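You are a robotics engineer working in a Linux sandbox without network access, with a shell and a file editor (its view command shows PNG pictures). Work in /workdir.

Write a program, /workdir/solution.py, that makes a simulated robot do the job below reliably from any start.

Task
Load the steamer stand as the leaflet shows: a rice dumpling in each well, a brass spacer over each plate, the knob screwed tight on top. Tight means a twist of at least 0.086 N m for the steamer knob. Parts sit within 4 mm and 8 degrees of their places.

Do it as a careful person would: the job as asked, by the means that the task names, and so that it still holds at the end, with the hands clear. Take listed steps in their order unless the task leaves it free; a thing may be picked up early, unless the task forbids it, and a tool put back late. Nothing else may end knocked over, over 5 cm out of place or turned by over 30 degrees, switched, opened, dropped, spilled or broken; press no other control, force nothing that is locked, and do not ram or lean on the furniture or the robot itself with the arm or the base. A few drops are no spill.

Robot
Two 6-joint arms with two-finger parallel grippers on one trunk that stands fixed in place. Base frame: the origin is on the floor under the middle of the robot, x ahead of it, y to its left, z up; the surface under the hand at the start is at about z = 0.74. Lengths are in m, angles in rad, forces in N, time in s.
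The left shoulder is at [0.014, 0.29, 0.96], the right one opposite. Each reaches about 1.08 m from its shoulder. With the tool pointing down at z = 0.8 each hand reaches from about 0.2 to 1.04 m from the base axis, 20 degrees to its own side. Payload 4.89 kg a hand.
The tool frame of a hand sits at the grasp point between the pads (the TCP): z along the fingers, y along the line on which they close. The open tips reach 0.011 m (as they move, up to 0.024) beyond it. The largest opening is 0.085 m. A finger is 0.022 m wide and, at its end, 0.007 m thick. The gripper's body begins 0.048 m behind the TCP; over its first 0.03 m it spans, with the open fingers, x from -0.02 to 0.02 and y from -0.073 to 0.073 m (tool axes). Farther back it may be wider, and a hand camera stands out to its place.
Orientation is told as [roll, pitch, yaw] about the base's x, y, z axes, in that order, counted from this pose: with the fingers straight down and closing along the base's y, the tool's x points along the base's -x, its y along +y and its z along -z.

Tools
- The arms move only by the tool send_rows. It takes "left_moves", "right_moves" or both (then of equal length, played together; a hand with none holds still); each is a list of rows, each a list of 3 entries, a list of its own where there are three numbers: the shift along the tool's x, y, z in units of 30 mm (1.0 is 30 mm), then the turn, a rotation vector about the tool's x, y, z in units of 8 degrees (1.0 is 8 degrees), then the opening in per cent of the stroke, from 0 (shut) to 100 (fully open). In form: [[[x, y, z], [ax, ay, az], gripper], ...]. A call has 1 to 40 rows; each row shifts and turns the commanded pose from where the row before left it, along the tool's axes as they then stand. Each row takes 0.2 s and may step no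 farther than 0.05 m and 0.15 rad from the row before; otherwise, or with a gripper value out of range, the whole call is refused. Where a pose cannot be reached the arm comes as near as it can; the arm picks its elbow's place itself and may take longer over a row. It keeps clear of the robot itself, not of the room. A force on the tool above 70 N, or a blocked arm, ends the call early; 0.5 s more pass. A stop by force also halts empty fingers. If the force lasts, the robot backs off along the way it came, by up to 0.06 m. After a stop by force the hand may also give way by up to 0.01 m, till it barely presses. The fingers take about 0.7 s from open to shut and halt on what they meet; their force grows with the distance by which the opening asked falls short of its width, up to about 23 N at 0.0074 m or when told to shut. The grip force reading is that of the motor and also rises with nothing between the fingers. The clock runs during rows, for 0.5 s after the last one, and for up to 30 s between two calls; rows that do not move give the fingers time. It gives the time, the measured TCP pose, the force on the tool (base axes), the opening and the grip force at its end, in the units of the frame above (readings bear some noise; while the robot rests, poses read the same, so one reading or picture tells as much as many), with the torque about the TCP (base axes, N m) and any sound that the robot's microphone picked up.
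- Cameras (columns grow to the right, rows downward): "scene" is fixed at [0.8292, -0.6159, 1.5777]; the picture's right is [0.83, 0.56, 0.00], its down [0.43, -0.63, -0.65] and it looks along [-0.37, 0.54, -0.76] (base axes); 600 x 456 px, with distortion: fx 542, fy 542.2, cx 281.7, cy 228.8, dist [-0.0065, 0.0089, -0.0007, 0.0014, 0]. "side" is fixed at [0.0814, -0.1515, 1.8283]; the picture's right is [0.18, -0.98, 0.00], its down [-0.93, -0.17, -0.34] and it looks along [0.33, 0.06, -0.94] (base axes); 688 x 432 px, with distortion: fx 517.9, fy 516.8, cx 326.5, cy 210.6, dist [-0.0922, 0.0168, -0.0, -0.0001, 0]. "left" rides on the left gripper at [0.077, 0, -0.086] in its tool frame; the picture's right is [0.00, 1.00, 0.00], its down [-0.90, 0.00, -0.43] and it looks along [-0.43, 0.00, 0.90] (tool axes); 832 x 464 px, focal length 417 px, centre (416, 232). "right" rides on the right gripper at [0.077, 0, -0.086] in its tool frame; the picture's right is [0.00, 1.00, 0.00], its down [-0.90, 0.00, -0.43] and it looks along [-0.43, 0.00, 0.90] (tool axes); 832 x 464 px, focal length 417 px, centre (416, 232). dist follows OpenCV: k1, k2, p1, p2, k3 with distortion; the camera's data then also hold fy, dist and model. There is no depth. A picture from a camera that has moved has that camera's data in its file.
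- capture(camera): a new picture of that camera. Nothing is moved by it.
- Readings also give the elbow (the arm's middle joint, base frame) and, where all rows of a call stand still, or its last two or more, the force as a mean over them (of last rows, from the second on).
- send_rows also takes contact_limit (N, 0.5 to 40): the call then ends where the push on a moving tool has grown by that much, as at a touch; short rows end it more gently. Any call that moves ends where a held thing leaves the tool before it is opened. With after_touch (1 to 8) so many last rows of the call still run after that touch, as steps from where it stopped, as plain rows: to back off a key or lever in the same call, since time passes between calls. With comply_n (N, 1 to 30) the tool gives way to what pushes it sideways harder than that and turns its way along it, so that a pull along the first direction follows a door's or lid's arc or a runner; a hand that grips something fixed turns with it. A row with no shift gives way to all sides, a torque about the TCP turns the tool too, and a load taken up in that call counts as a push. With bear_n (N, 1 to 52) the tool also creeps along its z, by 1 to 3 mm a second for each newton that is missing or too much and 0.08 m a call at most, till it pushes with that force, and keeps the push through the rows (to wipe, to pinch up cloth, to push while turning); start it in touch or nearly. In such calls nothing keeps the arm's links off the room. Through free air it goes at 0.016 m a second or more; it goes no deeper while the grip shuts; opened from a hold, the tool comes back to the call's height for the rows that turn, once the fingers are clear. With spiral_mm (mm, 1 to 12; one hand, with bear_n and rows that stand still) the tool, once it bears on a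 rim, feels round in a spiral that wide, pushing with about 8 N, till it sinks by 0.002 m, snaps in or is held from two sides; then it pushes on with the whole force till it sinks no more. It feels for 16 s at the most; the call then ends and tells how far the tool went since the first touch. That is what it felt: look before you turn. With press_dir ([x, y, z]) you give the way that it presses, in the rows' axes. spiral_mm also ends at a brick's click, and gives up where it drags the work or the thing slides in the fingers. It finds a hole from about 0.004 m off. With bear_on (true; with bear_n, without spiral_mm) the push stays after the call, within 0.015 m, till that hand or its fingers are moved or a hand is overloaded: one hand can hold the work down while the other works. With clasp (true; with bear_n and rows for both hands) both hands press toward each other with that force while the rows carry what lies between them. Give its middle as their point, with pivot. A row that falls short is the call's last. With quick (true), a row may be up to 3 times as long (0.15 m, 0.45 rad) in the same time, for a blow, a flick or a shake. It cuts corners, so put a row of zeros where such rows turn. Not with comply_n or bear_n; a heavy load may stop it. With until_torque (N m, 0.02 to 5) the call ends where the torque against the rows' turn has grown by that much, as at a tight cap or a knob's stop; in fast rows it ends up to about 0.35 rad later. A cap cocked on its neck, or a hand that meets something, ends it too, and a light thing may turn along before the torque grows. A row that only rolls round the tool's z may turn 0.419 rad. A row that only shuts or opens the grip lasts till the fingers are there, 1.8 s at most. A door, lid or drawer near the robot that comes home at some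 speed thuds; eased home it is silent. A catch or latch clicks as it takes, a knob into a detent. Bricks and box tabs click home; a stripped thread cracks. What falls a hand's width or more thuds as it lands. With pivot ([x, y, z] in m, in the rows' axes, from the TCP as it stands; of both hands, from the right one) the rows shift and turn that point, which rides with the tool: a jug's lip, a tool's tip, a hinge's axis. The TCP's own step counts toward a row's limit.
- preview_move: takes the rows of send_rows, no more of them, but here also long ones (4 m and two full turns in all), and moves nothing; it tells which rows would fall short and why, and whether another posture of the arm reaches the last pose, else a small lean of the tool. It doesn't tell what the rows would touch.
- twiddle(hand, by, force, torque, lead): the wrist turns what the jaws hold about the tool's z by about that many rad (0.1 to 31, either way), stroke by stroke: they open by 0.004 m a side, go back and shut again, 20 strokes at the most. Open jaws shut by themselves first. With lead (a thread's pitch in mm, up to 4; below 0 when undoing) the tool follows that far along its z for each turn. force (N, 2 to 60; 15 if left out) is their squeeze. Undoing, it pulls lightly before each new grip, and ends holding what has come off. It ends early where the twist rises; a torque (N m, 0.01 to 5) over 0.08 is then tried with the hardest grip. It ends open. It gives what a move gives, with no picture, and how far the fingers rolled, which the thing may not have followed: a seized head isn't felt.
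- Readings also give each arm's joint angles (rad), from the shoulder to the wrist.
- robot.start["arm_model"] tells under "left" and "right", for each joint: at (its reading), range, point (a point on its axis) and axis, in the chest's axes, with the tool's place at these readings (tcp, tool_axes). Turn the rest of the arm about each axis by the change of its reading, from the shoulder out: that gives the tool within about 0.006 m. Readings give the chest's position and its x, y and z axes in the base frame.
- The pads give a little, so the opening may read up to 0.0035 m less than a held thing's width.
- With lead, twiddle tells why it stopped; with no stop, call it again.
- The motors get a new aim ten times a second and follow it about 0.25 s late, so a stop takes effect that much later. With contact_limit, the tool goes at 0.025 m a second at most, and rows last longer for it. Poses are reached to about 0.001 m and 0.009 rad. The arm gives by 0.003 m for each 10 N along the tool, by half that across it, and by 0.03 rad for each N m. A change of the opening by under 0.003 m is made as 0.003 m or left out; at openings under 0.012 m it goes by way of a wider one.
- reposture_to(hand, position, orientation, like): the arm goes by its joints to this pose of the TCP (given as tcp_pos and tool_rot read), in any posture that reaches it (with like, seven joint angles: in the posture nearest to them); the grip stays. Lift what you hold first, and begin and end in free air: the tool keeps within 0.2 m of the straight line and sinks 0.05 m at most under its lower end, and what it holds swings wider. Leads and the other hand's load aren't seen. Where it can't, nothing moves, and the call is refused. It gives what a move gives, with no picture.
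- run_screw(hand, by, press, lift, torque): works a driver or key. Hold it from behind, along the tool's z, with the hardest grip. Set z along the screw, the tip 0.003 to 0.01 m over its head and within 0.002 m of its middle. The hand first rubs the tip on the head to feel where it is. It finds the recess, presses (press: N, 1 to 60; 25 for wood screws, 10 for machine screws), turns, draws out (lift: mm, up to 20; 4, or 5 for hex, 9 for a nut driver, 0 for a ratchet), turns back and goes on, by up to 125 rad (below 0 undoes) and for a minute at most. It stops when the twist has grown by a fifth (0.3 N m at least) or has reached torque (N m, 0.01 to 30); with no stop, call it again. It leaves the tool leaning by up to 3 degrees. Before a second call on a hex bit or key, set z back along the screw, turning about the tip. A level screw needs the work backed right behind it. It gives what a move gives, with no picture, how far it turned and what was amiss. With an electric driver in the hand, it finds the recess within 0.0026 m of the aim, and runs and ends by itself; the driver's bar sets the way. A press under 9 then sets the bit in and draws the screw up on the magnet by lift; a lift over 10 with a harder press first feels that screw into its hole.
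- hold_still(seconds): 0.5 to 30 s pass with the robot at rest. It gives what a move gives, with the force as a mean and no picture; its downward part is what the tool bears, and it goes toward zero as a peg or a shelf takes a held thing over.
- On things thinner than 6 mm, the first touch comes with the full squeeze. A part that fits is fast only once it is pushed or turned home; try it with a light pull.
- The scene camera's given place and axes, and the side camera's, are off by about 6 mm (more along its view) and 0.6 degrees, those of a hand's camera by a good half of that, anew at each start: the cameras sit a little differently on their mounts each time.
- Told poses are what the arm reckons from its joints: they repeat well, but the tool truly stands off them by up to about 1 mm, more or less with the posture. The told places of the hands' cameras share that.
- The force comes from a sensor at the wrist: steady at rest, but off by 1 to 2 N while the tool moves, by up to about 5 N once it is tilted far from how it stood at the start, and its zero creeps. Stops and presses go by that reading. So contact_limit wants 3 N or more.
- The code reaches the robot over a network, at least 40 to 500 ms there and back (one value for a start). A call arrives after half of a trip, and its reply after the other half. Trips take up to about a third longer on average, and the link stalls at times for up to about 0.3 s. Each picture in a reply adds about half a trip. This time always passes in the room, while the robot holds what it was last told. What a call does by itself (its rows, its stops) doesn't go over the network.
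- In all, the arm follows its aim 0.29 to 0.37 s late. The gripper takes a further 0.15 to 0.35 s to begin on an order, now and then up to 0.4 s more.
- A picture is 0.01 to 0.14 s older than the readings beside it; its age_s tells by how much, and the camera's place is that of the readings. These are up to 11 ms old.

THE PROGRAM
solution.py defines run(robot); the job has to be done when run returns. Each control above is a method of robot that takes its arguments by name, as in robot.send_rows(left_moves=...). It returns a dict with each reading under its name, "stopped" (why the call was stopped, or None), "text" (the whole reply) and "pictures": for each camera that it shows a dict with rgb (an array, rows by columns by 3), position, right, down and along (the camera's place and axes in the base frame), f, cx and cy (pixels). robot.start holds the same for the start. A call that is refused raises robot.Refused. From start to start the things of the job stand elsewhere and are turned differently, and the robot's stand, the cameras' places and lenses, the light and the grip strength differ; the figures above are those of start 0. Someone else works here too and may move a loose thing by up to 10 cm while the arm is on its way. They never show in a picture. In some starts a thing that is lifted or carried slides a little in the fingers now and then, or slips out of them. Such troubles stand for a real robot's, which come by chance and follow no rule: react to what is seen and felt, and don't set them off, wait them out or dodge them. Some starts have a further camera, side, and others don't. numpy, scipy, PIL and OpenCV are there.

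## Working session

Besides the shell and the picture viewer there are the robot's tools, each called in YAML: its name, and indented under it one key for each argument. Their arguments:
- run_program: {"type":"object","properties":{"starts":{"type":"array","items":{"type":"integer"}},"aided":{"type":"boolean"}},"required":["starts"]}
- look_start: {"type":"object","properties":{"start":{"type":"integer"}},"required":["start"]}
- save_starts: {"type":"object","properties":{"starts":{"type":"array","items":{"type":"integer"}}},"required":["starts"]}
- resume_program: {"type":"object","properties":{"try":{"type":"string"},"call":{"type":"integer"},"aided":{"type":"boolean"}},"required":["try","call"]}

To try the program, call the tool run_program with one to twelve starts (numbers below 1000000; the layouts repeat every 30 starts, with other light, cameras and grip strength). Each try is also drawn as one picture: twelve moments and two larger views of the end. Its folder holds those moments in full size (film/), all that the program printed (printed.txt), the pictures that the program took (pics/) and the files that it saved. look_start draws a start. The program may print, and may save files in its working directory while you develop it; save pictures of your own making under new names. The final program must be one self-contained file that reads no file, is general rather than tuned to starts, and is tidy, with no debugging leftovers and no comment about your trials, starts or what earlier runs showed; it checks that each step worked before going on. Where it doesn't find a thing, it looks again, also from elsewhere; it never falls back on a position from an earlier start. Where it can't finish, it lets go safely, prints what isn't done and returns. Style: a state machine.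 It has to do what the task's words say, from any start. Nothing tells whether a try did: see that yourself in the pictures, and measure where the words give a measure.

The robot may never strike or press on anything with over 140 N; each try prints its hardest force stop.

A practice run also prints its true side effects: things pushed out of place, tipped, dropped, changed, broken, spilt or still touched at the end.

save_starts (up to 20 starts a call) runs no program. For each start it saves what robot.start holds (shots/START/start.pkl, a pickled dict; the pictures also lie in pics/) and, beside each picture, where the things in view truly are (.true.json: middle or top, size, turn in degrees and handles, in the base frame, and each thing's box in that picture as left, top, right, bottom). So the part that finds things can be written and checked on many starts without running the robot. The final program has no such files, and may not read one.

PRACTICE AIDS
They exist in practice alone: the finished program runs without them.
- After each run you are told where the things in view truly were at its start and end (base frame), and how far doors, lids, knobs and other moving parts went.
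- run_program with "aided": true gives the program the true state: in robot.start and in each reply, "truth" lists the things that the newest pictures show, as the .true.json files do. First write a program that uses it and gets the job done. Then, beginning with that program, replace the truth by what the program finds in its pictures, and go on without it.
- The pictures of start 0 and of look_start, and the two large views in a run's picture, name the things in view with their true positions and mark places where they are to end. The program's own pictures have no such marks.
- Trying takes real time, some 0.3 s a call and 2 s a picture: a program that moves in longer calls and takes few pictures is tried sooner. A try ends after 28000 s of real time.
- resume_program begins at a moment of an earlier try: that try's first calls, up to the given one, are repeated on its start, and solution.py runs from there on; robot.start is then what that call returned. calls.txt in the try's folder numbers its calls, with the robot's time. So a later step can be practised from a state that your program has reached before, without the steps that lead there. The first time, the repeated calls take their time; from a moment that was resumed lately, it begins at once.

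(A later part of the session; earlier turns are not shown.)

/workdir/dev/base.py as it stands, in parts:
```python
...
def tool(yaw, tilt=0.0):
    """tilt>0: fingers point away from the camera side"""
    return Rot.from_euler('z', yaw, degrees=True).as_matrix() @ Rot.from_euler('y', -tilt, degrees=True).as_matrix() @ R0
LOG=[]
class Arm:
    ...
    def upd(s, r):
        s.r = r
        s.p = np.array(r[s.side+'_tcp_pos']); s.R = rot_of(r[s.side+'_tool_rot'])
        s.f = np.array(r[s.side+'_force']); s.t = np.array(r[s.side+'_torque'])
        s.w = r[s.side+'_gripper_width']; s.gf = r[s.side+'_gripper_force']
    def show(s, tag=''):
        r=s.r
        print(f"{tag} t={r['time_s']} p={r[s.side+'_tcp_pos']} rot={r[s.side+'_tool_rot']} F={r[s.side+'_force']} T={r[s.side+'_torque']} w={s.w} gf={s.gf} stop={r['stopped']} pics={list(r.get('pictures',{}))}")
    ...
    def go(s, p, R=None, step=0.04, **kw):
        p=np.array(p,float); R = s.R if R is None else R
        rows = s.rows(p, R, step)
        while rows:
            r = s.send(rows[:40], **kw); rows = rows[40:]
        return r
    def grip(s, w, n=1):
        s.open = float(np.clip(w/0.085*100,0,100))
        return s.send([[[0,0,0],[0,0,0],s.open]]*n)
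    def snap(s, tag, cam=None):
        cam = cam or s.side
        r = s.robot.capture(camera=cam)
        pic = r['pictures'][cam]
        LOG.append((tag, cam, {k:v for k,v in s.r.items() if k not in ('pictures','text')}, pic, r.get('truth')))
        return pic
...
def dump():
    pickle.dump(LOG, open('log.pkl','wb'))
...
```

run_program:
  starts: [0]
  aided: true

```text
start 0: the program ran to its end; ended at 400 s after 296 calls; force stops 0; side effects: none; picture: runs/005_start0/film.png
truly, at the start (base frame, m): steamer stand middle [0.45, 0.025, 0.819], turned -78.0 degrees; steamer plate middle [0.38, 0.379, 0.762], turned -93.0 degrees; rice dumpling middle [0.393, -0.126, 0.761], turned -34.0 degrees; rice dumpling middle [0.423, -0.21, 0.761], turned 42.0 degrees; rice dumpling middle [0.42, -0.297, 0.761], turned 164.0 degrees; brass spacer middle [0.319, -0.126, 0.753], turned 49.0 degrees; steamer plate middle [0.372, 0.209, 0.762], turned -73.0 degrees; rice dumpling middle [0.476, -0.134, 0.761], turned 70.0 degrees; rice dumpling middle [0.513, -0.228, 0.761], turned -139.0 degrees; rice dumpling middle [0.489, -0.297, 0.761], turned 164.0 degrees; brass spacer middle [0.336, -0.209, 0.753], turned -153.0 degrees; steamer plate middle [0.538, 0.287, 0.762], turned -53.0 degrees; rice dumpling middle [0.558, -0.153, 0.761], turned 90.0 degrees; rice dumpling middle [0.581, -0.257, 0.761], turned -99.0 degrees; rice dumpling middle [0.557, -0.32, 0.761], turned 120.0 degrees; brass spacer middle [0.342, -0.249, 0.753], turned 90.0 degrees
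truly, at the end (base frame, m): steamer stand middle [0.45, 0.026, 0.819], turned -78.0 degrees; steamer plate middle [0.45, 0.026, 0.812], turned -58.0 degrees; rice dumpling middle [0.416, -0.001, 0.772], turned 0.0 degrees; rice dumpling middle [0.489, 0.008, 0.773], turned -163.0 degrees; rice dumpling middle [0.445, 0.067, 0.772], turned 82.0 degrees; brass spacer middle [0.451, 0.025, 0.789], turned -24.0 degrees; steamer plate middle [0.45, 0.026, 0.766], turned -110.0 degrees; rice dumpling middle [0.456, -0.017, 0.819], turned 171.0 degrees; rice dumpling middle [0.485, 0.05, 0.818], turned -101.0 degrees; rice dumpling middle [0.412, 0.043, 0.819], turned 140.0 degrees; brass spacer middle [0.45, 0.026, 0.835], turned 114.0 degrees; steamer plate middle [0.45, 0.025, 0.858], turned 7.0 degrees; rice dumpling middle [0.489, 0.008, 0.864], turned 66.0 degrees; rice dumpling middle [0.446, 0.067, 0.864], turned -9.0 degrees; rice dumpling middle [0.416, 0.0, 0.864], turned 156.0 degrees; brass spacer middle [0.45, 0.025, 0.881], turned 0.0 degrees
 5), ([0.445, 0.067, 0.772], 82.0, 4), ([0.456, -0.017, 0.819], 171.0, 8), ([0.484, 0.05, 0.818], -101.0, 4), ([0.412, 0.043, 0.819], 140.0, 4), ([0.489, 0.008, 0.864], 66.0, 0), ([0.446, 0.067, 0.864], -10.0, 1)]
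== d22 shut t=341.9 p=[0.556, -0.3201, 0.7793] rot=[0.002, 0.002, 0.002] F=[-0.5, -0.2, 1.2] T=[0.02, -0.05, 0.02] w=0.0333 gf=2.6 stop=None pics=[]
down t=349.6 p=[0.4156, -0.0003, 0.8813] rot=[-0.004, -0.002, 0.628] F=[-0.7, -0.5, 1.6] T=[0.01, -0.04, 0.01] w=0.0327 gf=2.5 stop=None pics=[]
[415.62   0.02   0.  ] [([0.416, -0.001, 0.772], 0.0, 2), ([0.489, 0.008, 0.773], -163.0, 5), ([0.445, 0.067, 0.772], 82.0, 4), ([0.456, -0.017, 0.819], 171.0, 8), ([0.485, 0.05, 0.818], -101.0, 4), ([0.412, 0.043, 0.819], 140.0, 4), ([0.489, 0.008, 0.864], 66.0, 0), ([0.446, 0.067, 0.864], -9.0, 1), ([0.416, 0.0, 0.864], 156.0, 0)]
==== spacer 2
at t=367.2 p=[0.345, -0.2527, 0.7718] rot=[0.004, -0.613, 2.352] F=[-0.2, 0.9, 1.0] T=[-0.19, -0.08, 0.02] w=0.0357 gf=0.0 stop=None pics=[]
shut t=368.8 p=[0.345, -0.2527, 0.7719] rot=[0.004, -0.613, 2.354] F=[-0.1, 0.7, 0.9] T=[-0.19, -0.05, 0.03] w=0.0219 gf=23.1 stop=None pics=[]
over t=376.0 p=[0.4463, 0.0213, 0.9324] rot=[0.002, -0.607, 0.785] F=[-2.2, 0.3, -1.4] T=[0.03, -0.32, -0.13] w=0.0219 gf=22.6 stop=None pics=[]
in t=378.0 p=[0.4472, 0.0219, 0.9139] rot=[0.002, -0.609, 0.786] F=[-1.7, 0.3, -0.7] T=[0.02, -0.22, -0.07] w=0.0219 gf=22.4 stop=None pics=[]
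down t=379.9 p=[0.4466, 0.0219, 0.8997] rot=[0.002, -0.609, 0.786] F=[-1.7, 0.6, 0.3] T=[-0.03, -0.23, -0.11] w=0.0219 gf=22.5 stop=stopped in row 2 (right hand): the force on the tool changed by as much as was asked; the commanded pose now lies on the row's line, as far along as the tool got pics=[]
[([0.45, 0.026, 0.819], -78.0, 0)] [([0.45, 0.026, 0.812], -58.0, 0), ([0.45, 0.026, 0.766], -110.0, 0), ([0.45, 0.025, 0.858], 7.0, 0)] [([0.451, 0.025, 0.789], -24.0, 0), ([0.45, 0.026, 0.835], 114.0, 0), ([0.45, 0.025, 0.881], 0.0, 0)]
[([0.45, 0.026, 0.819], -78.0, 0)] [([0.45, 0.026, 0.812], -58.0, 0), ([0.45, 0.026, 0.766], -110.0, 0), ([0.45, 0.025, 0.858], 7.0, 0)] [([0.451, 0.025, 0.789], -24.0, 0), ([0.45, 0.026, 0.835], 114.0, 0), ([0.45, 0.025, 0.881], 0.0, 0)]
at knob t=391.1 p=[0.2843, -0.1838, 0.7765] rot=[-0.002, 0.003, 1.569] F=[-0.3, 0.0, 0.3] T=[0.01, -0.05, 0.02] w=0.0459 gf=0.1 stop=None pics=[]
shut t=393.5 p=[0.2842, -0.1839, 0.7765] rot=[-0.004, 0.003, 1.569] F=[-2.2, -0.4, 5.7] T=[-0.06, -0.1, 0.0] w=0.0288 gf=22.9 stop=None pics=[]
```

```bash
cd /workdir; sed -e 's/ pics=\[\]//; s/stop=None//; s/stopped in row \([0-9]*\).*/STOP\1/' runs/005_start0/printed.txt | grep -v '^\[[0-9]' | head -60 | cut -c1-170; grep '^\[[0-9]' runs/005_start0/printed.txt | head -6
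```

```text
==== plate 0 1.0
at t=8.0 p=[0.367, 0.2085, 0.787] rot=[0.002, -0.646, 0.012] F=[0.7, -1.0, 0.6] T=[0.18, 0.12, 0.09] w=0.0417 gf=0.0 
shut t=10.3 p=[0.367, 0.2086, 0.7869] rot=[0.002, -0.646, 0.011] F=[0.4, -0.3, 1.0] T=[0.1, 0.1, 0.07] w=0.0225 gf=22.4 
lift t=11.7 p=[0.3667, 0.2089, 0.8336] rot=[0.002, -0.646, 0.009] F=[0.7, -0.5, -0.9] T=[0.13, 0.06, 0.04] w=0.0225 gf=22.5 
[([0.371, 0.209, 0.809], -69.0, 0)]
over t=15.3 p=[0.446, 0.0284, 0.9438] rot=[-0.007, -0.646, -0.693] F=[-0.5, -1.8, -0.8] T=[0.26, 0.0, 0.16] w=0.0225 gf=22.7 
in t=17.4 p=[0.4464, 0.0281, 0.9237] rot=[0.002, -0.648, -0.698] F=[-0.7, -2.3, -0.1] T=[0.32, 0.07, 0.17] w=0.0225 gf=22.3 
down t=24.1 p=[0.4462, 0.0293, 0.7908] rot=[0.005, -0.64, -0.7] F=[-0.3, -1.9, 0.1] T=[0.24, -0.01, 0.16] w=0.0225 gf=22.9 stop=STOP14
[([0.45, 0.026, 0.819], -78.0, 0)] [([0.45, 0.027, 0.766], -110.0, 0)] []
[([0.45, 0.026, 0.819], -78.0, 0)] [([0.45, 0.027, 0.766], -109.0, 0)] []
== d00 shut t=39.8 p=[0.3888, -0.1257, 0.7798] rot=[0.007, -0.222, 0.0] F=[-0.8, 0.0, 0.3] T=[0.06, -0.09, 0.04] w=0.0336 gf=2.1 
down t=47.0 p=[0.412, -0.0026, 0.79] rot=[-0.002, -0.224, 0.625] F=[-0.2, 0.0, -0.3] T=[0.03, -0.07, 0.02] w=0.0333 gf=2.2 
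== d01 shut t=58.5 p=[0.4186, -0.2104, 0.7792] rot=[0.004, -0.231, -0.002] F=[-0.5, -0.3, 0.4] T=[0.06, -0.1, 0.03] w=0.0333 gf=1.8 
down t=68.8 p=[0.4934, 0.006, 0.7902] rot=[0.0, -0.227, 2.717] F=[0.0, 0.2, 1.6] T=[-0.05, -0.02, 0.0] w=0.0327 gf=1.5 
== d02 shut t=82.3 p=[0.4156, -0.2972, 0.7803] rot=[-0.002, -0.227, 0.0] F=[-0.6, -0.3, 0.3] T=[0.05, -0.12, 0.03] w=0.0327 gf=1.7 
down t=91.2 p=[0.4456, 0.0723, 0.7902] rot=[0.005, -0.225, -1.47] F=[-0.2, 0.2, 1.5] T=[0.09, -0.01, 0.02] w=0.0327 gf=1.3 
==== spacer 0
at t=110.5 p=[0.3226, -0.1302, 0.775] rot=[-0.004, -0.608, 2.091] F=[-0.2, 1.1, 0.3] T=[-0.19, -0.04, -0.01] w=0.0369 gf=0.1 stop=STOP3
shut t=112.1 p=[0.3226, -0.1302, 0.7749] rot=[-0.005, -0.608, 2.091] F=[-0.3, 1.0, 0.4] T=[-0.19, -0.05, -0.02] w=0.0204 gf=22.7 
over t=118.7 p=[0.4457, 0.0211, 0.9325] rot=[0.0, -0.611, 0.787] F=[-1.7, 0.7, -1.5] T=[-0.03, -0.28, -0.14] w=0.0204 gf=22.8 
in t=120.7 p=[0.4468, 0.0219, 0.9135] rot=[0.0, -0.611, 0.787] F=[-2.0, 1.1, -1.0] T=[-0.05, -0.25, -0.12] w=0.0204 gf=22.6 
down t=126.1 p=[0.4468, 0.0218, 0.8108] rot=[0.0, -0.613, 0.787] F=[-1.4, 1.2, 0.2] T=[-0.06, -0.25, -0.12] w=0.0204 gf=22.7 stop=STOP11
[([0.45, 0.026, 0.819], -78.0, 0)] [([0.45, 0.026, 0.766], -110.0, 0)] [([0.451, 0.026, 0.789], -24.0, 0)]
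[([0.45, 0.026, 0.819], -78.0, 0)] [([0.45, 0.026, 0.766], -110.0, 0)] [([0.451, 0.026, 0.789], -24.0, 0)]
==== plate 1 -79.0
at t=140.7 p=[0.3789, 0.3833, 0.7868] rot=[0.003, -0.642, -1.377] F=[-1.5, -2.9, -0.1] T=[0.36, -0.1, 0.2] w=0.0417 gf=0.1 
shut t=143.0 p=[0.3789, 0.3835, 0.787] rot=[0.004, -0.642, -1.375] F=[-1.4, -3.0, -0.1] T=[0.36, -0.1, 0.19] w=0.0225 gf=22.7 
lift t=145.1 p=[0.3785, 0.3839, 0.9768] rot=[0.003, -0.646, -1.375] F=[-2.1, -3.5, -1.8] T=[0.34, -0.18, 0.24] w=0.0225 gf=23.0 
[([0.38, 0.381, 0.953], -100.0, 0)]
over t=149.3 p=[0.4466, 0.0288, 0.9435] rot=[0.005, -0.649, -0.7] F=[-0.3, -2.2, -0.7] T=[0.32, 0.02, 0.18] w=0.0225 gf=22.6 
in t=151.3 p=[0.4462, 0.0284, 0.9252] rot=[-0.003, -0.647, -0.703] F=[0.5, -1.9, 0.1] T=[0.34, -0.02, 0.2] w=0.0225 gf=22.9 
down t=156.2 p=[0.4462, 0.0279, 0.8364] rot=[-0.002, -0.646, -0.698] F=[0.4, -2.0, 0.4] T=[0.28, 0.02, 0.13] w=0.0219 gf=22.8 stop=STOP10
[([0.45, 0.026, 0.819], -78.0, 0)] [([0.45, 0.025, 0.812], -62.0, 0), ([0.45, 0.026, 0.766], -110.0, 0)] [([0.45, 0.026, 0.789], -24.0, 0)]
[([0.45, 0.026, 0.819], -78.0, 0)] [([0.45, 0.025, 0.812], -62.0, 0), ([0.45, 0.026, 0.766], -110.0, 0)] [([0.45, 0.026, 0.789], -24.0, 0)]
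== d10 shut t=172.0 p=[0.4762, -0.1333, 0.7788] rot=[0.003, 0.002, 0.009] F=[-0.3, 0.4, 0.9] T=[-0.05, -0.06, 0.02] w=0.0327 gf=2.6 
down t=180.8 p=[0.4555, -0.0174, 0.835] rot=[0.0, 0.0, 1.679] F=[-0.2, 0.1, 1.4] T=[0.03, -0.01, 0.01] w=0.0327 gf=2.4 stop=STOP4
== d11 shut t=192.4 p=[0.5131, -0.2278, 0.779] rot=[-0.004, 0.004, -0.004] F=[-0.1, 0.1, 1.2] T=[0.0, 0.0, 0.01] w=0.0327 gf=2.2 
down t=200.1 p=[0.4839, 0.0501, 0.8348] rot=[-0.003, 0.0, 0.625] F=[-0.2, 0.4, 1.9] T=[-0.08, 0.01, 0.02] w=0.0327 gf=2.6 
== d12 shut t=211.8 p=[0.4892, -0.2976, 0.7788] rot=[-0.002, 0.002, 0.0] F=[-0.3, 0.1, 1.2] T=[-0.02, -0.01, 0.01] w=0.0324 gf=1.7 
down t=219.5 p=[0.4119, 0.0423, 0.8352] rot=[0.005, -0.002, -0.422] F=[-0.5, 0.6, 2.3] T=[-0.05, -0.09, 0.01] w=0.0327 gf=2.6 
==== spacer 1
at t=237.7 p=[0.3399, -0.2122, 0.7722] rot=[0.003, -0.609, 2.355] F=[0.2, 1.1, 1.1] T=[-0.24, -0.04, 0.04] w=0.0363 gf=0.1 
shut t=239.3 p=[0.3398, -0.2122, 0.7722] rot=[0.005, -0.609, 2.355] F=[0.2, 1.2, 1.2] T=[-0.23, -0.05, 0.03] w=0.0207 gf=22.5 
over t=246.4 p=[0.4457, 0.0209, 0.9322] rot=[0.005, -0.609, 0.787] F=[-1.7, 0.8, -0.9] T=[-0.07, -0.24, -0.12] w=0.0204 gf=23.3 
in t=248.5 p=[0.4466, 0.0221, 0.9135] rot=[-0.004, -0.609, 0.785] F=[-1.3, 0.9, -1.1] T=[-0.06, -0.2, -0.1] w=0.0204 gf=22.4 
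down t=252.2 p=[0.4468, 0.0223, 0.8546] rot=[-0.004, -0.609, 0.785] F=[-1.5, 0.7, -0.4] T=[-0.04, -0.25, -0.12] w=0.0204 gf=22.8 stop=STOP7
[([0.45, 0.026, 0.819], -78.0, 0)] [([0.45, 0.026, 0.812], -58.0, 0), ([0.45, 0.026, 0.766], -110.0, 0)] [([0.45, 0.026, 0.789], -24.0, 0), ([0.45, 0.026, 0.835], 114.0, 
[([0.45, 0.026, 0.819], -78.0, 0)] [([0.45, 0.026, 0.812], -58.0, 0), ([0.45, 0.026, 0.766], -110.0, 0)] [([0.45, 0.026, 0.789], -24.0, 0), ([0.45, 0.026, 0.835], 114.0, 
==== plate 2 -99.0
at t=266.7 p=[0.5384, 0.2922, 0.7869] rot=[0.0, -0.643, -1.728] F=[-1.5, -2.8, 0.1] T=[0.33, -0.08, 0.12] w=0.0417 gf=0.1 
shut t=268.3 p=[0.5383, 0.2922, 0.7871] rot=[0.0, -0.639, -1.728] F=[-2.2, -2.9, 0.3] T=[0.35, -0.15, 0.15] w=0.024 gf=23.2 
lift t=270.3 p=[0.5377, 0.2923, 0.9767] rot=[0.0, -0.639, -1.728] F=[-1.3, -2.6, -1.6] T=[0.24, -0.08, 0.08] w=0.024 gf=22.9 
[([0.537, 0.287, 0.952], -53.0, 0)]
over t=274.3 p=[0.4462, 0.0275, 0.9435] rot=[-0.004, -0.647, -0.7] F=[-0.6, -2.1, -0.9] T=[0.31, -0.01, 0.2] w=0.024 gf=23.1 
in t=275.9 p=[0.4469, 0.028, 0.9374] rot=[-0.003, -0.648, -0.691] F=[-0.4, -2.3, 0.5] T=[0.28, -0.03, 0.19] w=0.024 gf=22.6 stop=STOP4
spiral t=285.9 p=[0.4454, 0.0289, 0.8829] rot=[0.003, -0.637, -0.695] F=[0.1, -2.0, 2.4] T=[0.26, 0.04, 0.14] w=0.024 gf=23.2 
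down t=287.1 p=[0.4452, 0.0289, 0.8828] rot=[0.002, -0.64, -0.694] F=[-0.3, -2.2, 1.7] T=[0.29, 0.0, 0.18] w=0.024 gf=23.1 stop=STOP1
[([0.45, 0.026, 0.819], -78.0, 0)] [([0.45, 0.026, 0.812], -58.0, 0), ([0.45, 0.026, 0.766], -110.0, 0), ([0.45, 0.025, 0.858], 7.0, 1)] [([0.451, 0.025, 0.789], -24.0, 0
[([0.45, 0.026, 0.819], -78.0, 0)] [([0.45, 0.026, 0.812], -58.0, 0), ([0.45, 0.026, 0.766], -110.0, 0), ([0.45, 0.026, 0.858], 7.0, 0)] [([0.451, 0.025, 0.789], -24.0, 0
== d20 shut t=302.3 p=[0.5582, -0.1532, 0.7788] rot=[0.007, -0.004, -0.003] F=[0.3, 0.7, 1.1] T=[-0.08, -0.01, 0.01] w=0.0333 gf=2.0 
[415.62   0.02   0.  ] [([0.416, 0.0, 0.772], 1.0, 2)]
[488.83   7.71   0.  ] [([0.416, 0.0, 0.772], 0.0, 2), ([0.49, 0.01, 0.773], -162.0, 5)]
[445.56  67.27   0.  ] [([0.416, 0.0, 0.772], 0.0, 2), ([0.489, 0.009, 0.773], -163.0, 5), ([0.446, 0.068, 0.772], 82.0, 4)]
[454.44 -17.27   0.  ] [([0.416, -0.001, 0.772], 0.0, 2), ([0.489, 0.008, 0.773], -163.0, 5), ([0.445, 0.067, 0.772], 82.0, 4), ([0.453, -0.017, 0.819], 169.0, 8)]
[484.38  49.98   0.  ] [([0.416, -0.001, 0.772], 0.0, 2), ([0.489, 0.008, 0.773], -163.0, 5), ([0.445, 0.067, 0.772], 82.0, 4), ([0.454, -0.017, 0.819], 170.0, 8), ([0.484, 0.049, 0.818], -102.0, 4)]
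[411.17  42.29   0.  ] [([0.416, -0.001, 0.772], 0.0, 2), ([0.489, 0.008, 0.773], -163.0, 5), ([0.445, 0.067, 0.772], 82.0, 4), ([0.455, -0.017, 0.819], 171.0, 8), ([0.484, 0.05, 0.818], -101.0, 4), ([0.412, 0.043, 0.819], 140.0, 4)]
```

View /workdir/runs/005_start0/film.png

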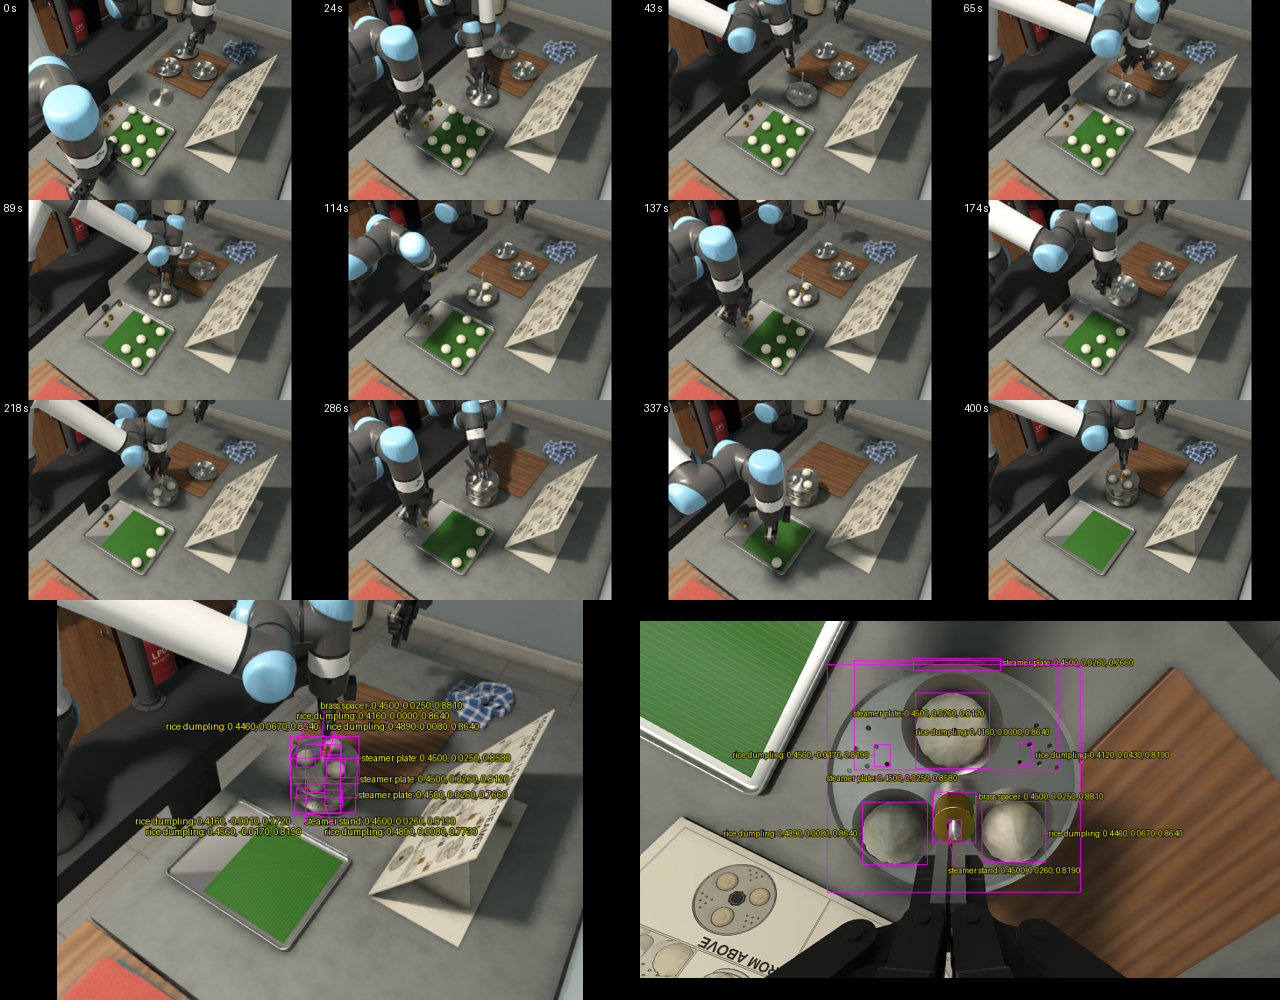

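```bash
cd /workdir; cat > dev/sheet.py <<'E'
import pickle, cv2, numpy as np, sys
def load(run):
    L=pickle.load(open(f'/workdir/runs/{run}/log.pkl','rb')); return {x[0]:x for x in L}
def sheet(D,names,out,cols=2,crop=None,s=1.0,gamma=1.0):
    ims=[]
    for n in names:
        im=D[n][3]['rgb'][::-1,::-1,::-1]
        if crop: im=im[crop[1]:crop[3],crop[0]:crop[2]]
        im=cv2.resize(np.ascontiguousarray(im),None,fx=s,fy=s,interpolation=cv2.INTER_CUBIC if s>=1 else cv2.INTER_AREA)
        im=np.clip((im/255.)**gamma*255,0,255).astype(np.uint8)
        cv2.putText(im,n,(4,16),0,0.55,(0,255,255),1); ims.append(im)
    while len(ims)%cols: ims.append(ims[0]*0)
    cv2.imwrite(out,np.vstack([np.hstack(ims[i:i+cols]) for i in range(0,len(ims),cols)]))
E
python3 - <<'E'
import sys; sys.path.insert(0,'dev')
from sheet import *
D=load('005_start0')
sheet(D,['k_0','k_1','k_2','k_3','k_4','k_5'],'view/a.png',3,(200,0,632,330),1.0,0.7)
for n in ['k_2','k_3','k_4']: r=D[n][2]; print(n,r['stopped'],r['right_tcp_pos'],r['right_gripper_width'],[k for k in r if 'joint' not in k and not k.startswith(('left_','right_'))])
r=D['p0_4'][2]; print({k:v for k,v in r.items() if k!='truth'})
E
sed -n '286,296p' runs/005_start0/calls.txt
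```

```text
k_2 None [0.2842, -0.1839, 0.7765] 0.0288 ['stopped', 'time_s', 'chest position', 'chest axes', 'truth']
k_3 stopped in row 5 (right hand): the held thing left the tool; the commanded pose is now the measured one [0.2846, -0.1829, 0.96] 0.0 ['stopped', 'time_s', 'chest position', 'chest axes', 'heard', 'stopped in row 5 (right hand)', 'truth']
k_4 None [0.4495, 0.0254, 0.9568] 0.0 ['stopped', 'time_s', 'chest position', 'chest axes', 'heard', 'truth']
{'stopped': None, 'time_s': 11.7, 'left_tcp_pos': [0.3667, 0.2089, 0.8336], 'left_tool_rot': [0.002, -0.646, 0.009], 'left_force': [0.7, -0.5, -0.9], 'left_torque': [0.13, 0.06, 0.04], 'left_gripper_width': 0.0225, 'left_gripper_force': 22.5, 'left_joint angles': [0.398, 0.33, 0.0, 2.784, 3.718, 1.813, 0.332], 'left_elbow': [0.184, 0.3601, 1.362], 'left hand out of reach, approached as far as the arm can': "row 2 (row 2: the arm would meet the robot's body; short by 0.03 m and 0.0 rad)", 'right_tcp_pos': [0.4501, -0.3502, 1.0001], 'right_tool_rot': [0.0, 0.0, 0.0], 'right_force': [-0.1, -0.2, -0.4], 'right_torque': [0.03, -0.03, 0.0], 'right_gripper_width': 0.0852, 'right_gripper_force': 0.0, 'right_joint angles': [-0.168, -0.229, 0.0, 2.142, 1.913, 1.571, -0.169], 'right_elbow': [-0.034, -0.3972, 1.3739], "left joints allow a turn about the tool's z of": [3.316, -2.618], 'chest position': [-0.0, 0.0, 0.96], 'chest axes': [[1.0, 0.0001, -0.0001], [-0.0001, 1.0, 0.0], [0.0001, 0.0, 1.0]]}
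286 388.1 s capture
287 391.1 s send_rows
288 391.2 s capture
289 393.5 s send_rows
290 393.7 s capture
291 395.5 s send_rows
292 395.6 s capture
293 398.1 s send_rows
294 398.2 s capture
295 399.3 s send_rows
296 399.5 s capture
```

View /workdir/view/a.png

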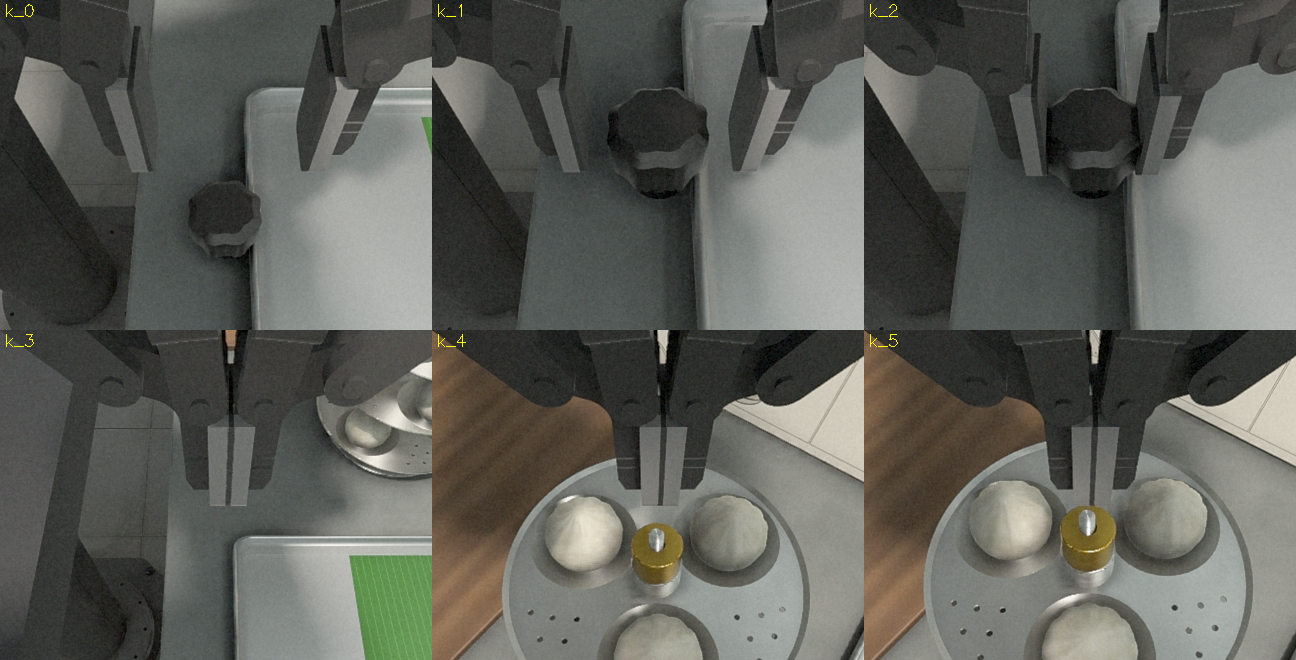

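```bash
cd /workdir; python3 - <<'E'
import sys; sys.path.insert(0,'dev')
from sheet import *
D=load('005_start0')
for n in ['k_3','k_4']: r=D[n][2]; print(n,r['heard'])
for n,x in D.items():
    r=x[2]; ex={k:v for k,v in r.items() if 'reach' in k or k=='heard'}
    if ex: print(n,ex)
E
cat > dev/e4.py <<'E'
Z=np.array([0,0,1.0])
def run(robot):
    R=Arm(robot,'right') if 'right_tcp_pos' in robot.start else None
    K=np.array([0.2840,-0.1835,0.74]); S=[0.4503,0.0255]
    R.open=0.046/0.085*100
    R.go(K+Z*0.039,tool(90,0),step=0.02,contact_limit=6); R.show('at knob'); R.snap('k_1')
    R.grip(0); R.show('shut'); R.snap('k_2')
    for i in range(4):
        R.go(R.p+Z*0.02); R.show('up'); R.snap(f'u{i}')
    R.go(K+Z*0.22); R.show('up'); R.snap('k_3')
    P=np.array([S[0],S[1],0.039])
    R.go(P+Z*0.92,tool(36,0)); R.snap('k_4'); R.go(P+Z*0.905,tool(36,0)); R.snap('k_5'); R.show('over')
    if R.w>0.02:
        R.go(P+Z*0.885,tool(36,0),step=0.004,contact_limit=4); R.show('touch'); R.snap('k_6')
        R.upd(robot.twiddle(hand='right',by=12,force=15,torque=0.12,lead=1.0)); print(R.r['text']); R.snap('k_7')
    dump()
E
cat dev/base.py dev/e4.py > solution.py
```

```text
k_3 thud
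k_4 thud
p0_4 {'left hand out of reach, approached as far as the arm can': "row 2 (row 2: the arm would meet the robot's body; short by 0.03 m and 0.0 rad)"}
k_3 {'heard': 'thud'}
k_4 {'heard': 'thud'}
```

resume_program:
  try: "005_start0"
  call: 285
  aided: true

```text
start 0: the program ran to its end; ended at 403 s after 18 calls; force stops 0; side effects: none; picture: runs/006_start0/film.png
truly, at the start (base frame, m): steamer stand middle [0.45, 0.025, 0.819], turned -78.0 degrees; steamer plate middle [0.38, 0.379, 0.762], turned -93.0 degrees; rice dumpling middle [0.393, -0.126, 0.761], turned -34.0 degrees; rice dumpling middle [0.423, -0.21, 0.761], turned 42.0 degrees; rice dumpling middle [0.42, -0.297, 0.761], turned 164.0 degrees; brass spacer middle [0.319, -0.126, 0.753], turned 49.0 degrees; steamer plate middle [0.372, 0.209, 0.762], turned -73.0 degrees; rice dumpling middle [0.476, -0.134, 0.761], turned 70.0 degrees; rice dumpling middle [0.513, -0.228, 0.761], turned -139.0 degrees; rice dumpling middle [0.489, -0.297, 0.761], turned 164.0 degrees; brass spacer middle [0.336, -0.209, 0.753], turned -153.0 degrees; steamer plate middle [0.538, 0.287, 0.762], turned -53.0 degrees; rice dumpling middle [0.558, -0.153, 0.761], turned 90.0 degrees; rice dumpling middle [0.581, -0.257, 0.761], turned -99.0 degrees; rice dumpling middle [0.557, -0.32, 0.761], turned 120.0 degrees; brass spacer middle [0.342, -0.249, 0.753], turned 90.0 degrees
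truly, at the end (base frame, m): steamer stand middle [0.45, 0.026, 0.819], turned -78.0 degrees; steamer plate middle [0.45, 0.026, 0.812], turned -58.0 degrees; rice dumpling middle [0.416, -0.001, 0.772], turned 0.0 degrees; rice dumpling middle [0.489, 0.008, 0.773], turned -163.0 degrees; rice dumpling middle [0.445, 0.067, 0.772], turned 82.0 degrees; brass spacer middle [0.451, 0.025, 0.789], turned -24.0 degrees; steamer plate middle [0.45, 0.026, 0.766], turned -110.0 degrees; rice dumpling middle [0.456, -0.017, 0.819], turned 171.0 degrees; rice dumpling middle [0.485, 0.05, 0.818], turned -101.0 degrees; rice dumpling middle [0.412, 0.043, 0.819], turned 140.0 degrees; brass spacer middle [0.45, 0.026, 0.835], turned 114.0 degrees; steamer plate middle [0.45, 0.025, 0.858], turned 7.0 degrees; rice dumpling middle [0.489, 0.008, 0.864], turned 66.0 degrees; rice dumpling middle [0.446, 0.067, 0.864], turned -9.0 degrees; rice dumpling middle [0.416, 0.0, 0.864], turned 156.0 degrees; brass spacer middle [0.45, 0.025, 0.881], turned 0.0 degrees
at knob t=390.8 p=[0.2842, -0.1842, 0.7792] rot=[-0.003, 0.003, 1.569] F=[-0.2, -0.2, 0.5] T=[0.04, -0.02, 0.01] w=0.0459 gf=0.1 stop=None pics=[]
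shut t=392.6 p=[0.2841, -0.1843, 0.7793] rot=[-0.003, 0.003, 1.569] F=[-0.4, -0.2, 0.7] T=[0.03, 0.02, 0.02] w=0.0288 gf=22.8 stop=None pics=[]
up t=393.9 p=[0.2842, -0.184, 0.7989] rot=[-0.003, 0.003, 1.569] F=[-0.5, 0.0, -0.4] T=[0.02, -0.07, 0.0] w=0.0288 gf=22.8 stop=None pics=[]
up t=395.1 p=[0.2841, -0.1839, 0.8186] rot=[0.0, 0.007, 1.569] F=[-0.5, 0.0, -0.2] T=[0.0, -0.06, -0.01] w=0.0288 gf=22.1 stop=None pics=[]
up t=396.3 p=[0.2843, -0.1839, 0.8386] rot=[0.0, 0.007, 1.569] F=[-0.6, 0.1, -0.2] T=[0.0, -0.08, -0.01] w=0.0285 gf=0.3 stop=None pics=[]
up t=397.2 p=[0.2838, -0.184, 0.8439] rot=[0.0, 0.007, 1.569] F=[-0.8, 0.0, -0.3] T=[0.01, -0.1, 0.0] w=0.0 gf=18.5 stop=stopped in row 1 (right hand): the held thing left the tool; the commanded pose is now the measured one pics=[]
up t=398.9 p=[0.2846, -0.1836, 0.9602] rot=[-0.002, 0.005, 1.569] F=[-0.5, -0.3, -0.1] T=[0.04, -0.06, -0.01] w=0.0 gf=18.6 stop=None pics=[]
over t=402.7 p=[0.4503, 0.0252, 0.9445] rot=[0.007, -0.002, 0.628] F=[-0.4, 0.4, 0.6] T=[-0.04, -0.05, 0.02] w=0.0 gf=17.6 stop=None pics=[]
```

```bash
cd /workdir; python3 - <<'E'
import sys; sys.path.insert(0,'dev')
from sheet import *
D=load('006_start0')
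sheet(D,['k_2','u0','u1','u2','u3','k_3'],'view/a.png',3,(150,0,682,464),1.0,0.7)
for n,x in D.items():
    r=x[2]; print(n,r.get('heard'))
E
ls runs/006_start0/film
```

```text
k_1 None
k_2 None
u0 None
u1 None
u2 None
u3 thud
k_3 None
k_4 None
k_5 None
00_0s.png
01_24s.png
02_43s.png
03_65s.png
04_89s.png
05_114s.png
06_137s.png
07_174s.png
08_218s.png
09_286s.png
10_337s.png
11_403s.png
```

View /workdir/view/a.png

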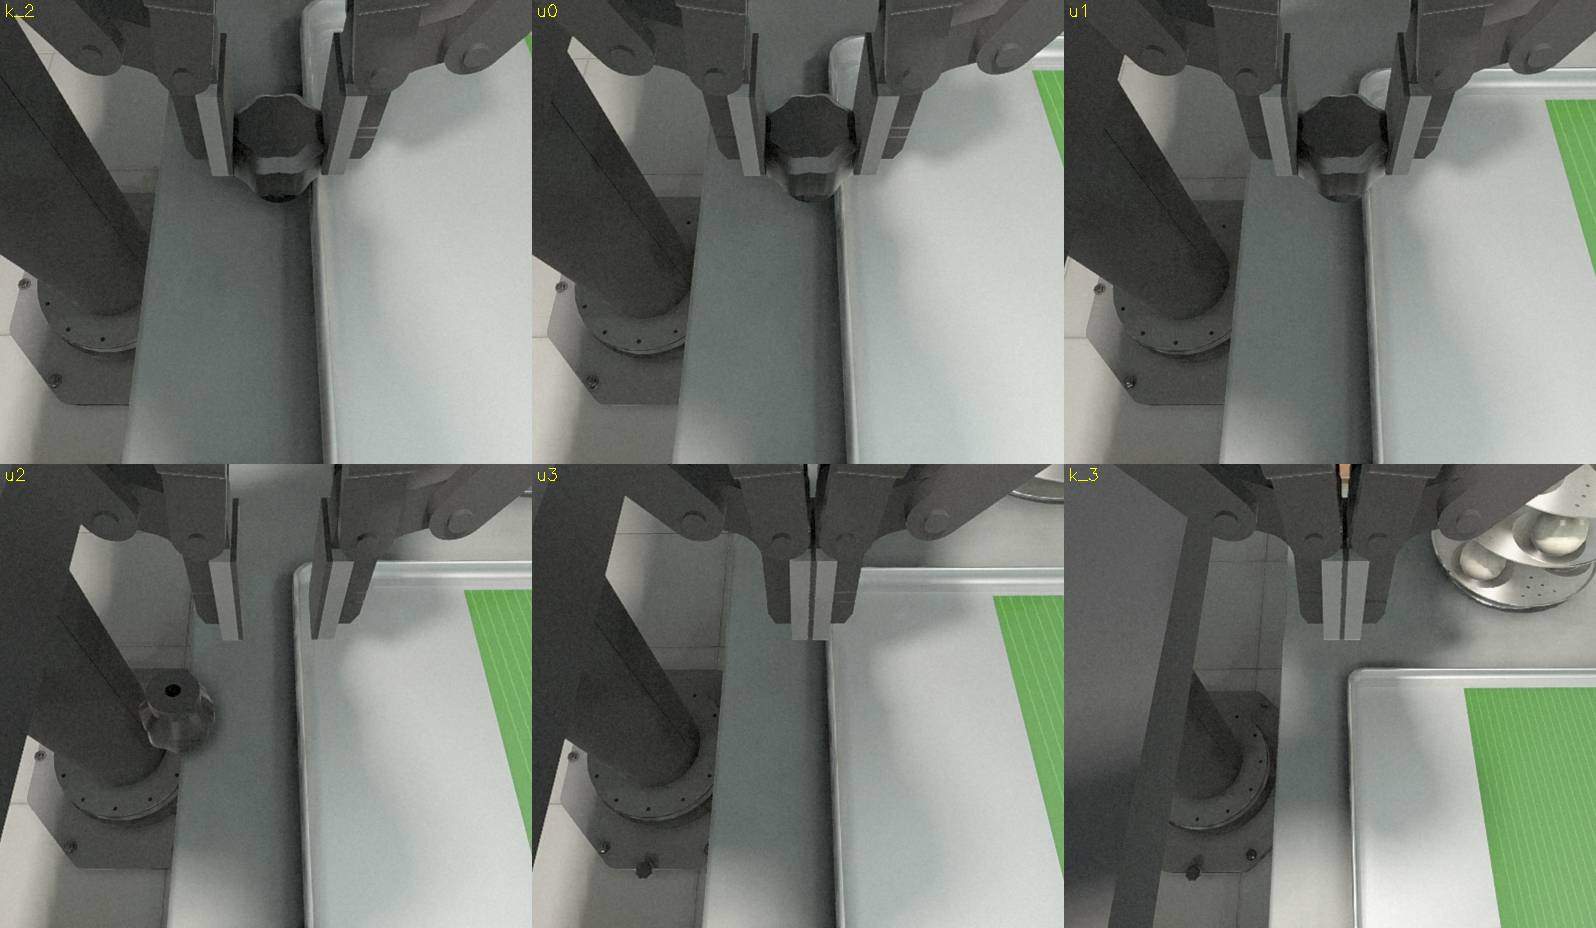

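```bash
cd /workdir; cat > dev/e4.py <<'E'
Z=np.array([0,0,1.0])
def run(robot):
    R=Arm(robot,'right')
    K=np.array([0.2840,-0.1835,0.74]); S=[0.4503,0.0255]
    R.open=0.046/0.085*100
    R.go(K+Z*0.039,tool(90,0),step=0.02,contact_limit=6); R.show('at knob'); R.snap('k_1')
    R.grip(0); R.show('shut'); R.snap('k_2')
    R.go(R.p+Z*0.02); R.go([0.38,-0.12,0.83],step=0.02); R.show('up'); R.snap('u0')
    R.go([0.39,-0.10,0.95],step=0.02); R.show('up'); R.snap('u1')
    R.grip(0.085)
    R.go([0.40,-0.17,0.95],tool(0,-15)); R.snap('u2')
    R.go([0.38,-0.12,0.85],tool(0,0)); R.snap('u3')
    dump()
E
cat dev/base.py dev/e4.py > solution.py
```

```text
(no output)
```

resume_program:
  try: "005_start0"
  call: 285
  aided: true

```text
start 0: the program ran to its end; ended at 406 s after 14 calls; force stops 0; side effects: none; picture: runs/007_start0/film.png
truly, at the start (base frame, m): steamer stand middle [0.45, 0.025, 0.819], turned -78.0 degrees; steamer plate middle [0.38, 0.379, 0.762], turned -93.0 degrees; rice dumpling middle [0.393, -0.126, 0.761], turned -34.0 degrees; rice dumpling middle [0.423, -0.21, 0.761], turned 42.0 degrees; rice dumpling middle [0.42, -0.297, 0.761], turned 164.0 degrees; brass spacer middle [0.319, -0.126, 0.753], turned 49.0 degrees; steamer plate middle [0.372, 0.209, 0.762], turned -73.0 degrees; rice dumpling middle [0.476, -0.134, 0.761], turned 70.0 degrees; rice dumpling middle [0.513, -0.228, 0.761], turned -139.0 degrees; rice dumpling middle [0.489, -0.297, 0.761], turned 164.0 degrees; brass spacer middle [0.336, -0.209, 0.753], turned -153.0 degrees; steamer plate middle [0.538, 0.287, 0.762], turned -53.0 degrees; rice dumpling middle [0.558, -0.153, 0.761], turned 90.0 degrees; rice dumpling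 middle [0.581, -0.257, 0.761], turned -99.0 degrees; rice dumpling middle [0.557, -0.32, 0.761], turned 120.0 degrees; brass spacer middle [0.342, -0.249, 0.753], turned 90.0 degrees
truly, at the end (base frame, m): steamer stand middle [0.45, 0.026, 0.819], turned -78.0 degrees; steamer plate middle [0.45, 0.026, 0.812], turned -58.0 degrees; rice dumpling middle [0.416, -0.001, 0.772], turned 0.0 degrees; rice dumpling middle [0.489, 0.008, 0.773], turned -163.0 degrees; rice dumpling middle [0.445, 0.067, 0.772], turned 82.0 degrees; steamer plate middle [0.45, 0.026, 0.766], turned -110.0 degrees; rice dumpling middle [0.456, -0.017, 0.819], turned 171.0 degrees; rice dumpling middle [0.485, 0.05, 0.818], turned -101.0 degrees; rice dumpling middle [0.412, 0.043, 0.819], turned 140.0 degrees; steamer plate middle [0.45, 0.025, 0.858], turned 7.0 degrees; rice dumpling middle [0.489, 0.008, 0.864], turned 66.0 degrees; rice dumpling middle [0.446, 0.067, 0.864], turned -9.0 degrees; rice dumpling middle [0.416, 0.0, 0.864], turned 156.0 degrees; brass spacer middle [0.45, 0.025, 0.881], turned 0.0 degrees; steamer knob middle [0.162, -0.095, 0.06], turned 55.0 degrees; dumpling tray middle [0.45, -0.225, 0.746], turned -90.0 degrees
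at knob t=390.8 p=[0.2842, -0.1842, 0.7792] rot=[-0.003, 0.003, 1.569] F=[-0.2, -0.2, 0.5] T=[0.04, -0.02, 0.01] w=0.0459 gf=0.1 stop=None pics=[]
shut t=392.6 p=[0.2841, -0.1843, 0.7793] rot=[-0.003, 0.003, 1.569] F=[-0.4, -0.2, 0.7] T=[0.03, 0.02, 0.02] w=0.0288 gf=22.8 stop=None pics=[]
up t=395.8 p=[0.3803, -0.1194, 0.8298] rot=[-0.003, 0.003, 1.569] F=[-0.6, -0.2, -0.2] T=[0.02, -0.09, -0.01] w=0.0288 gf=22.8 stop=None pics=[]
up t=398.2 p=[0.3896, -0.1, 0.9504] rot=[0.002, 0.007, 1.569] F=[-0.3, -0.2, -0.3] T=[0.04, -0.04, -0.01] w=0.0288 gf=22.6 stop=None pics=[]
```

```bash
cd /workdir; python3 - <<'E'
import sys; sys.path.insert(0,'dev')
from sheet import *
D=load('007_start0')
sheet(D,['u0','u1','u2','u3'],'view/a.png',2,None,0.8,0.8)
E
```

```text
(no output)
```

View /workdir/view/a.png

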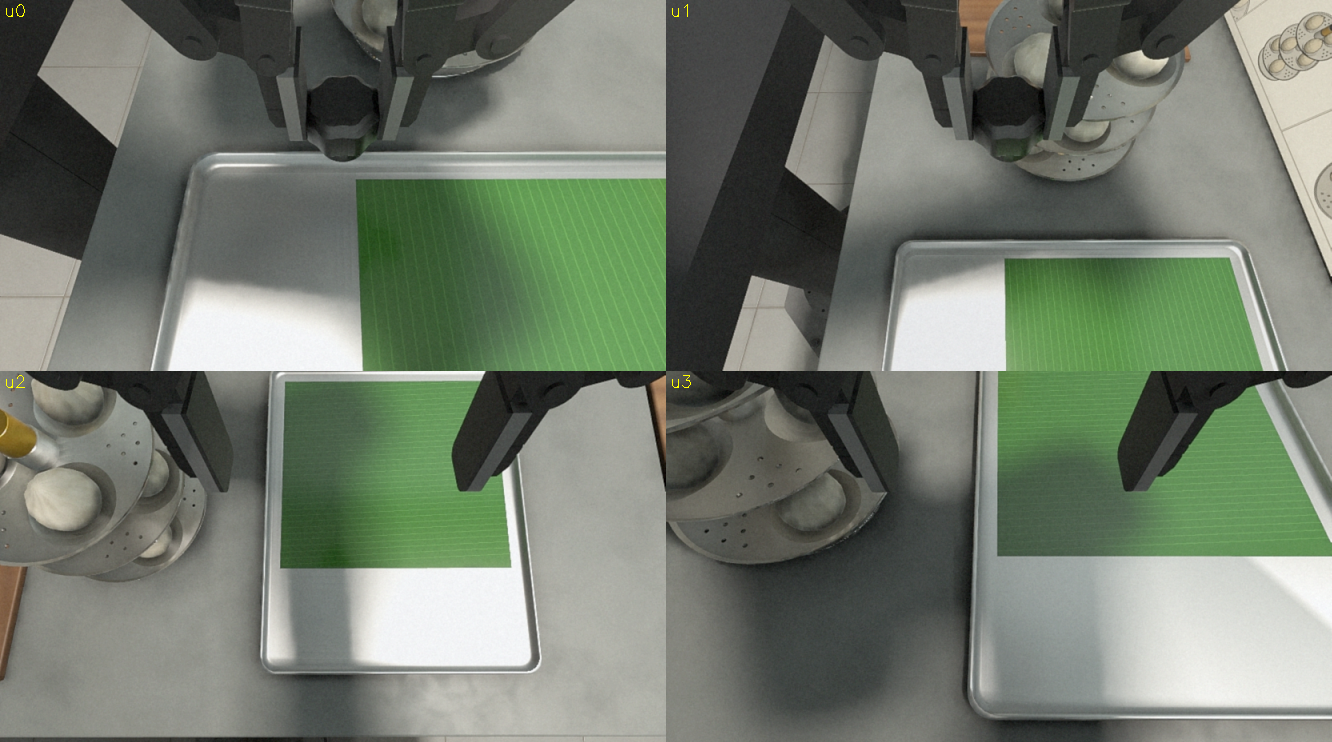

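```bash
cd /workdir; cat > dev/e4.py <<'E'
Z=np.array([0,0,1.0])
def st(): print([(x['name'][-6:],x['centre'],x['yaw'],x['tilt']) for x in LOG[-1][4] if 'dump' not in x['name']])
def run(robot):
    R=Arm(robot,'right')
    K=np.array([0.2840,-0.1835,0.74]); S=[0.4503,0.0255]
    R.open=0.046/0.085*100
    R.go(K+Z*0.039,tool(90,0),step=0.02,contact_limit=6); R.snap('k_1')
    R.grip(0); R.snap('k_2')
    R.go(R.p+Z*0.02); R.go([0.38,-0.12,0.83],step=0.02); R.snap('u0')
    R.go([0.39,-0.10,0.95],step=0.02); R.show('up'); R.snap('u1')
    P=np.array([S[0],S[1],0.039])
    R.go(P+Z*0.92,tool(36,0)); R.snap('k_4'); R.go(P+Z*0.905,tool(36,0)); R.snap('k_5'); R.show('over')
    if R.w>0.02:
        R.go(P+Z*0.885,tool(36,0),step=0.004,contact_limit=4); R.show('touch'); R.snap('k_6'); st()
        for i in range(6):
            R.upd(robot.twiddle(hand='right',by=10,force=15,torque=0.12,lead=1.0)); R.show('tw'); print([l for l in R.r['text'].split('\n') if not l.startswith(('left','right_','chest'))]); R.snap(f'k_7{i}'); st()
        R.go(R.p+Z*0.03); R.snap('k_8')
    dump()
E
cat dev/base.py dev/e4.py > solution.py
```

```text
(no output)
```

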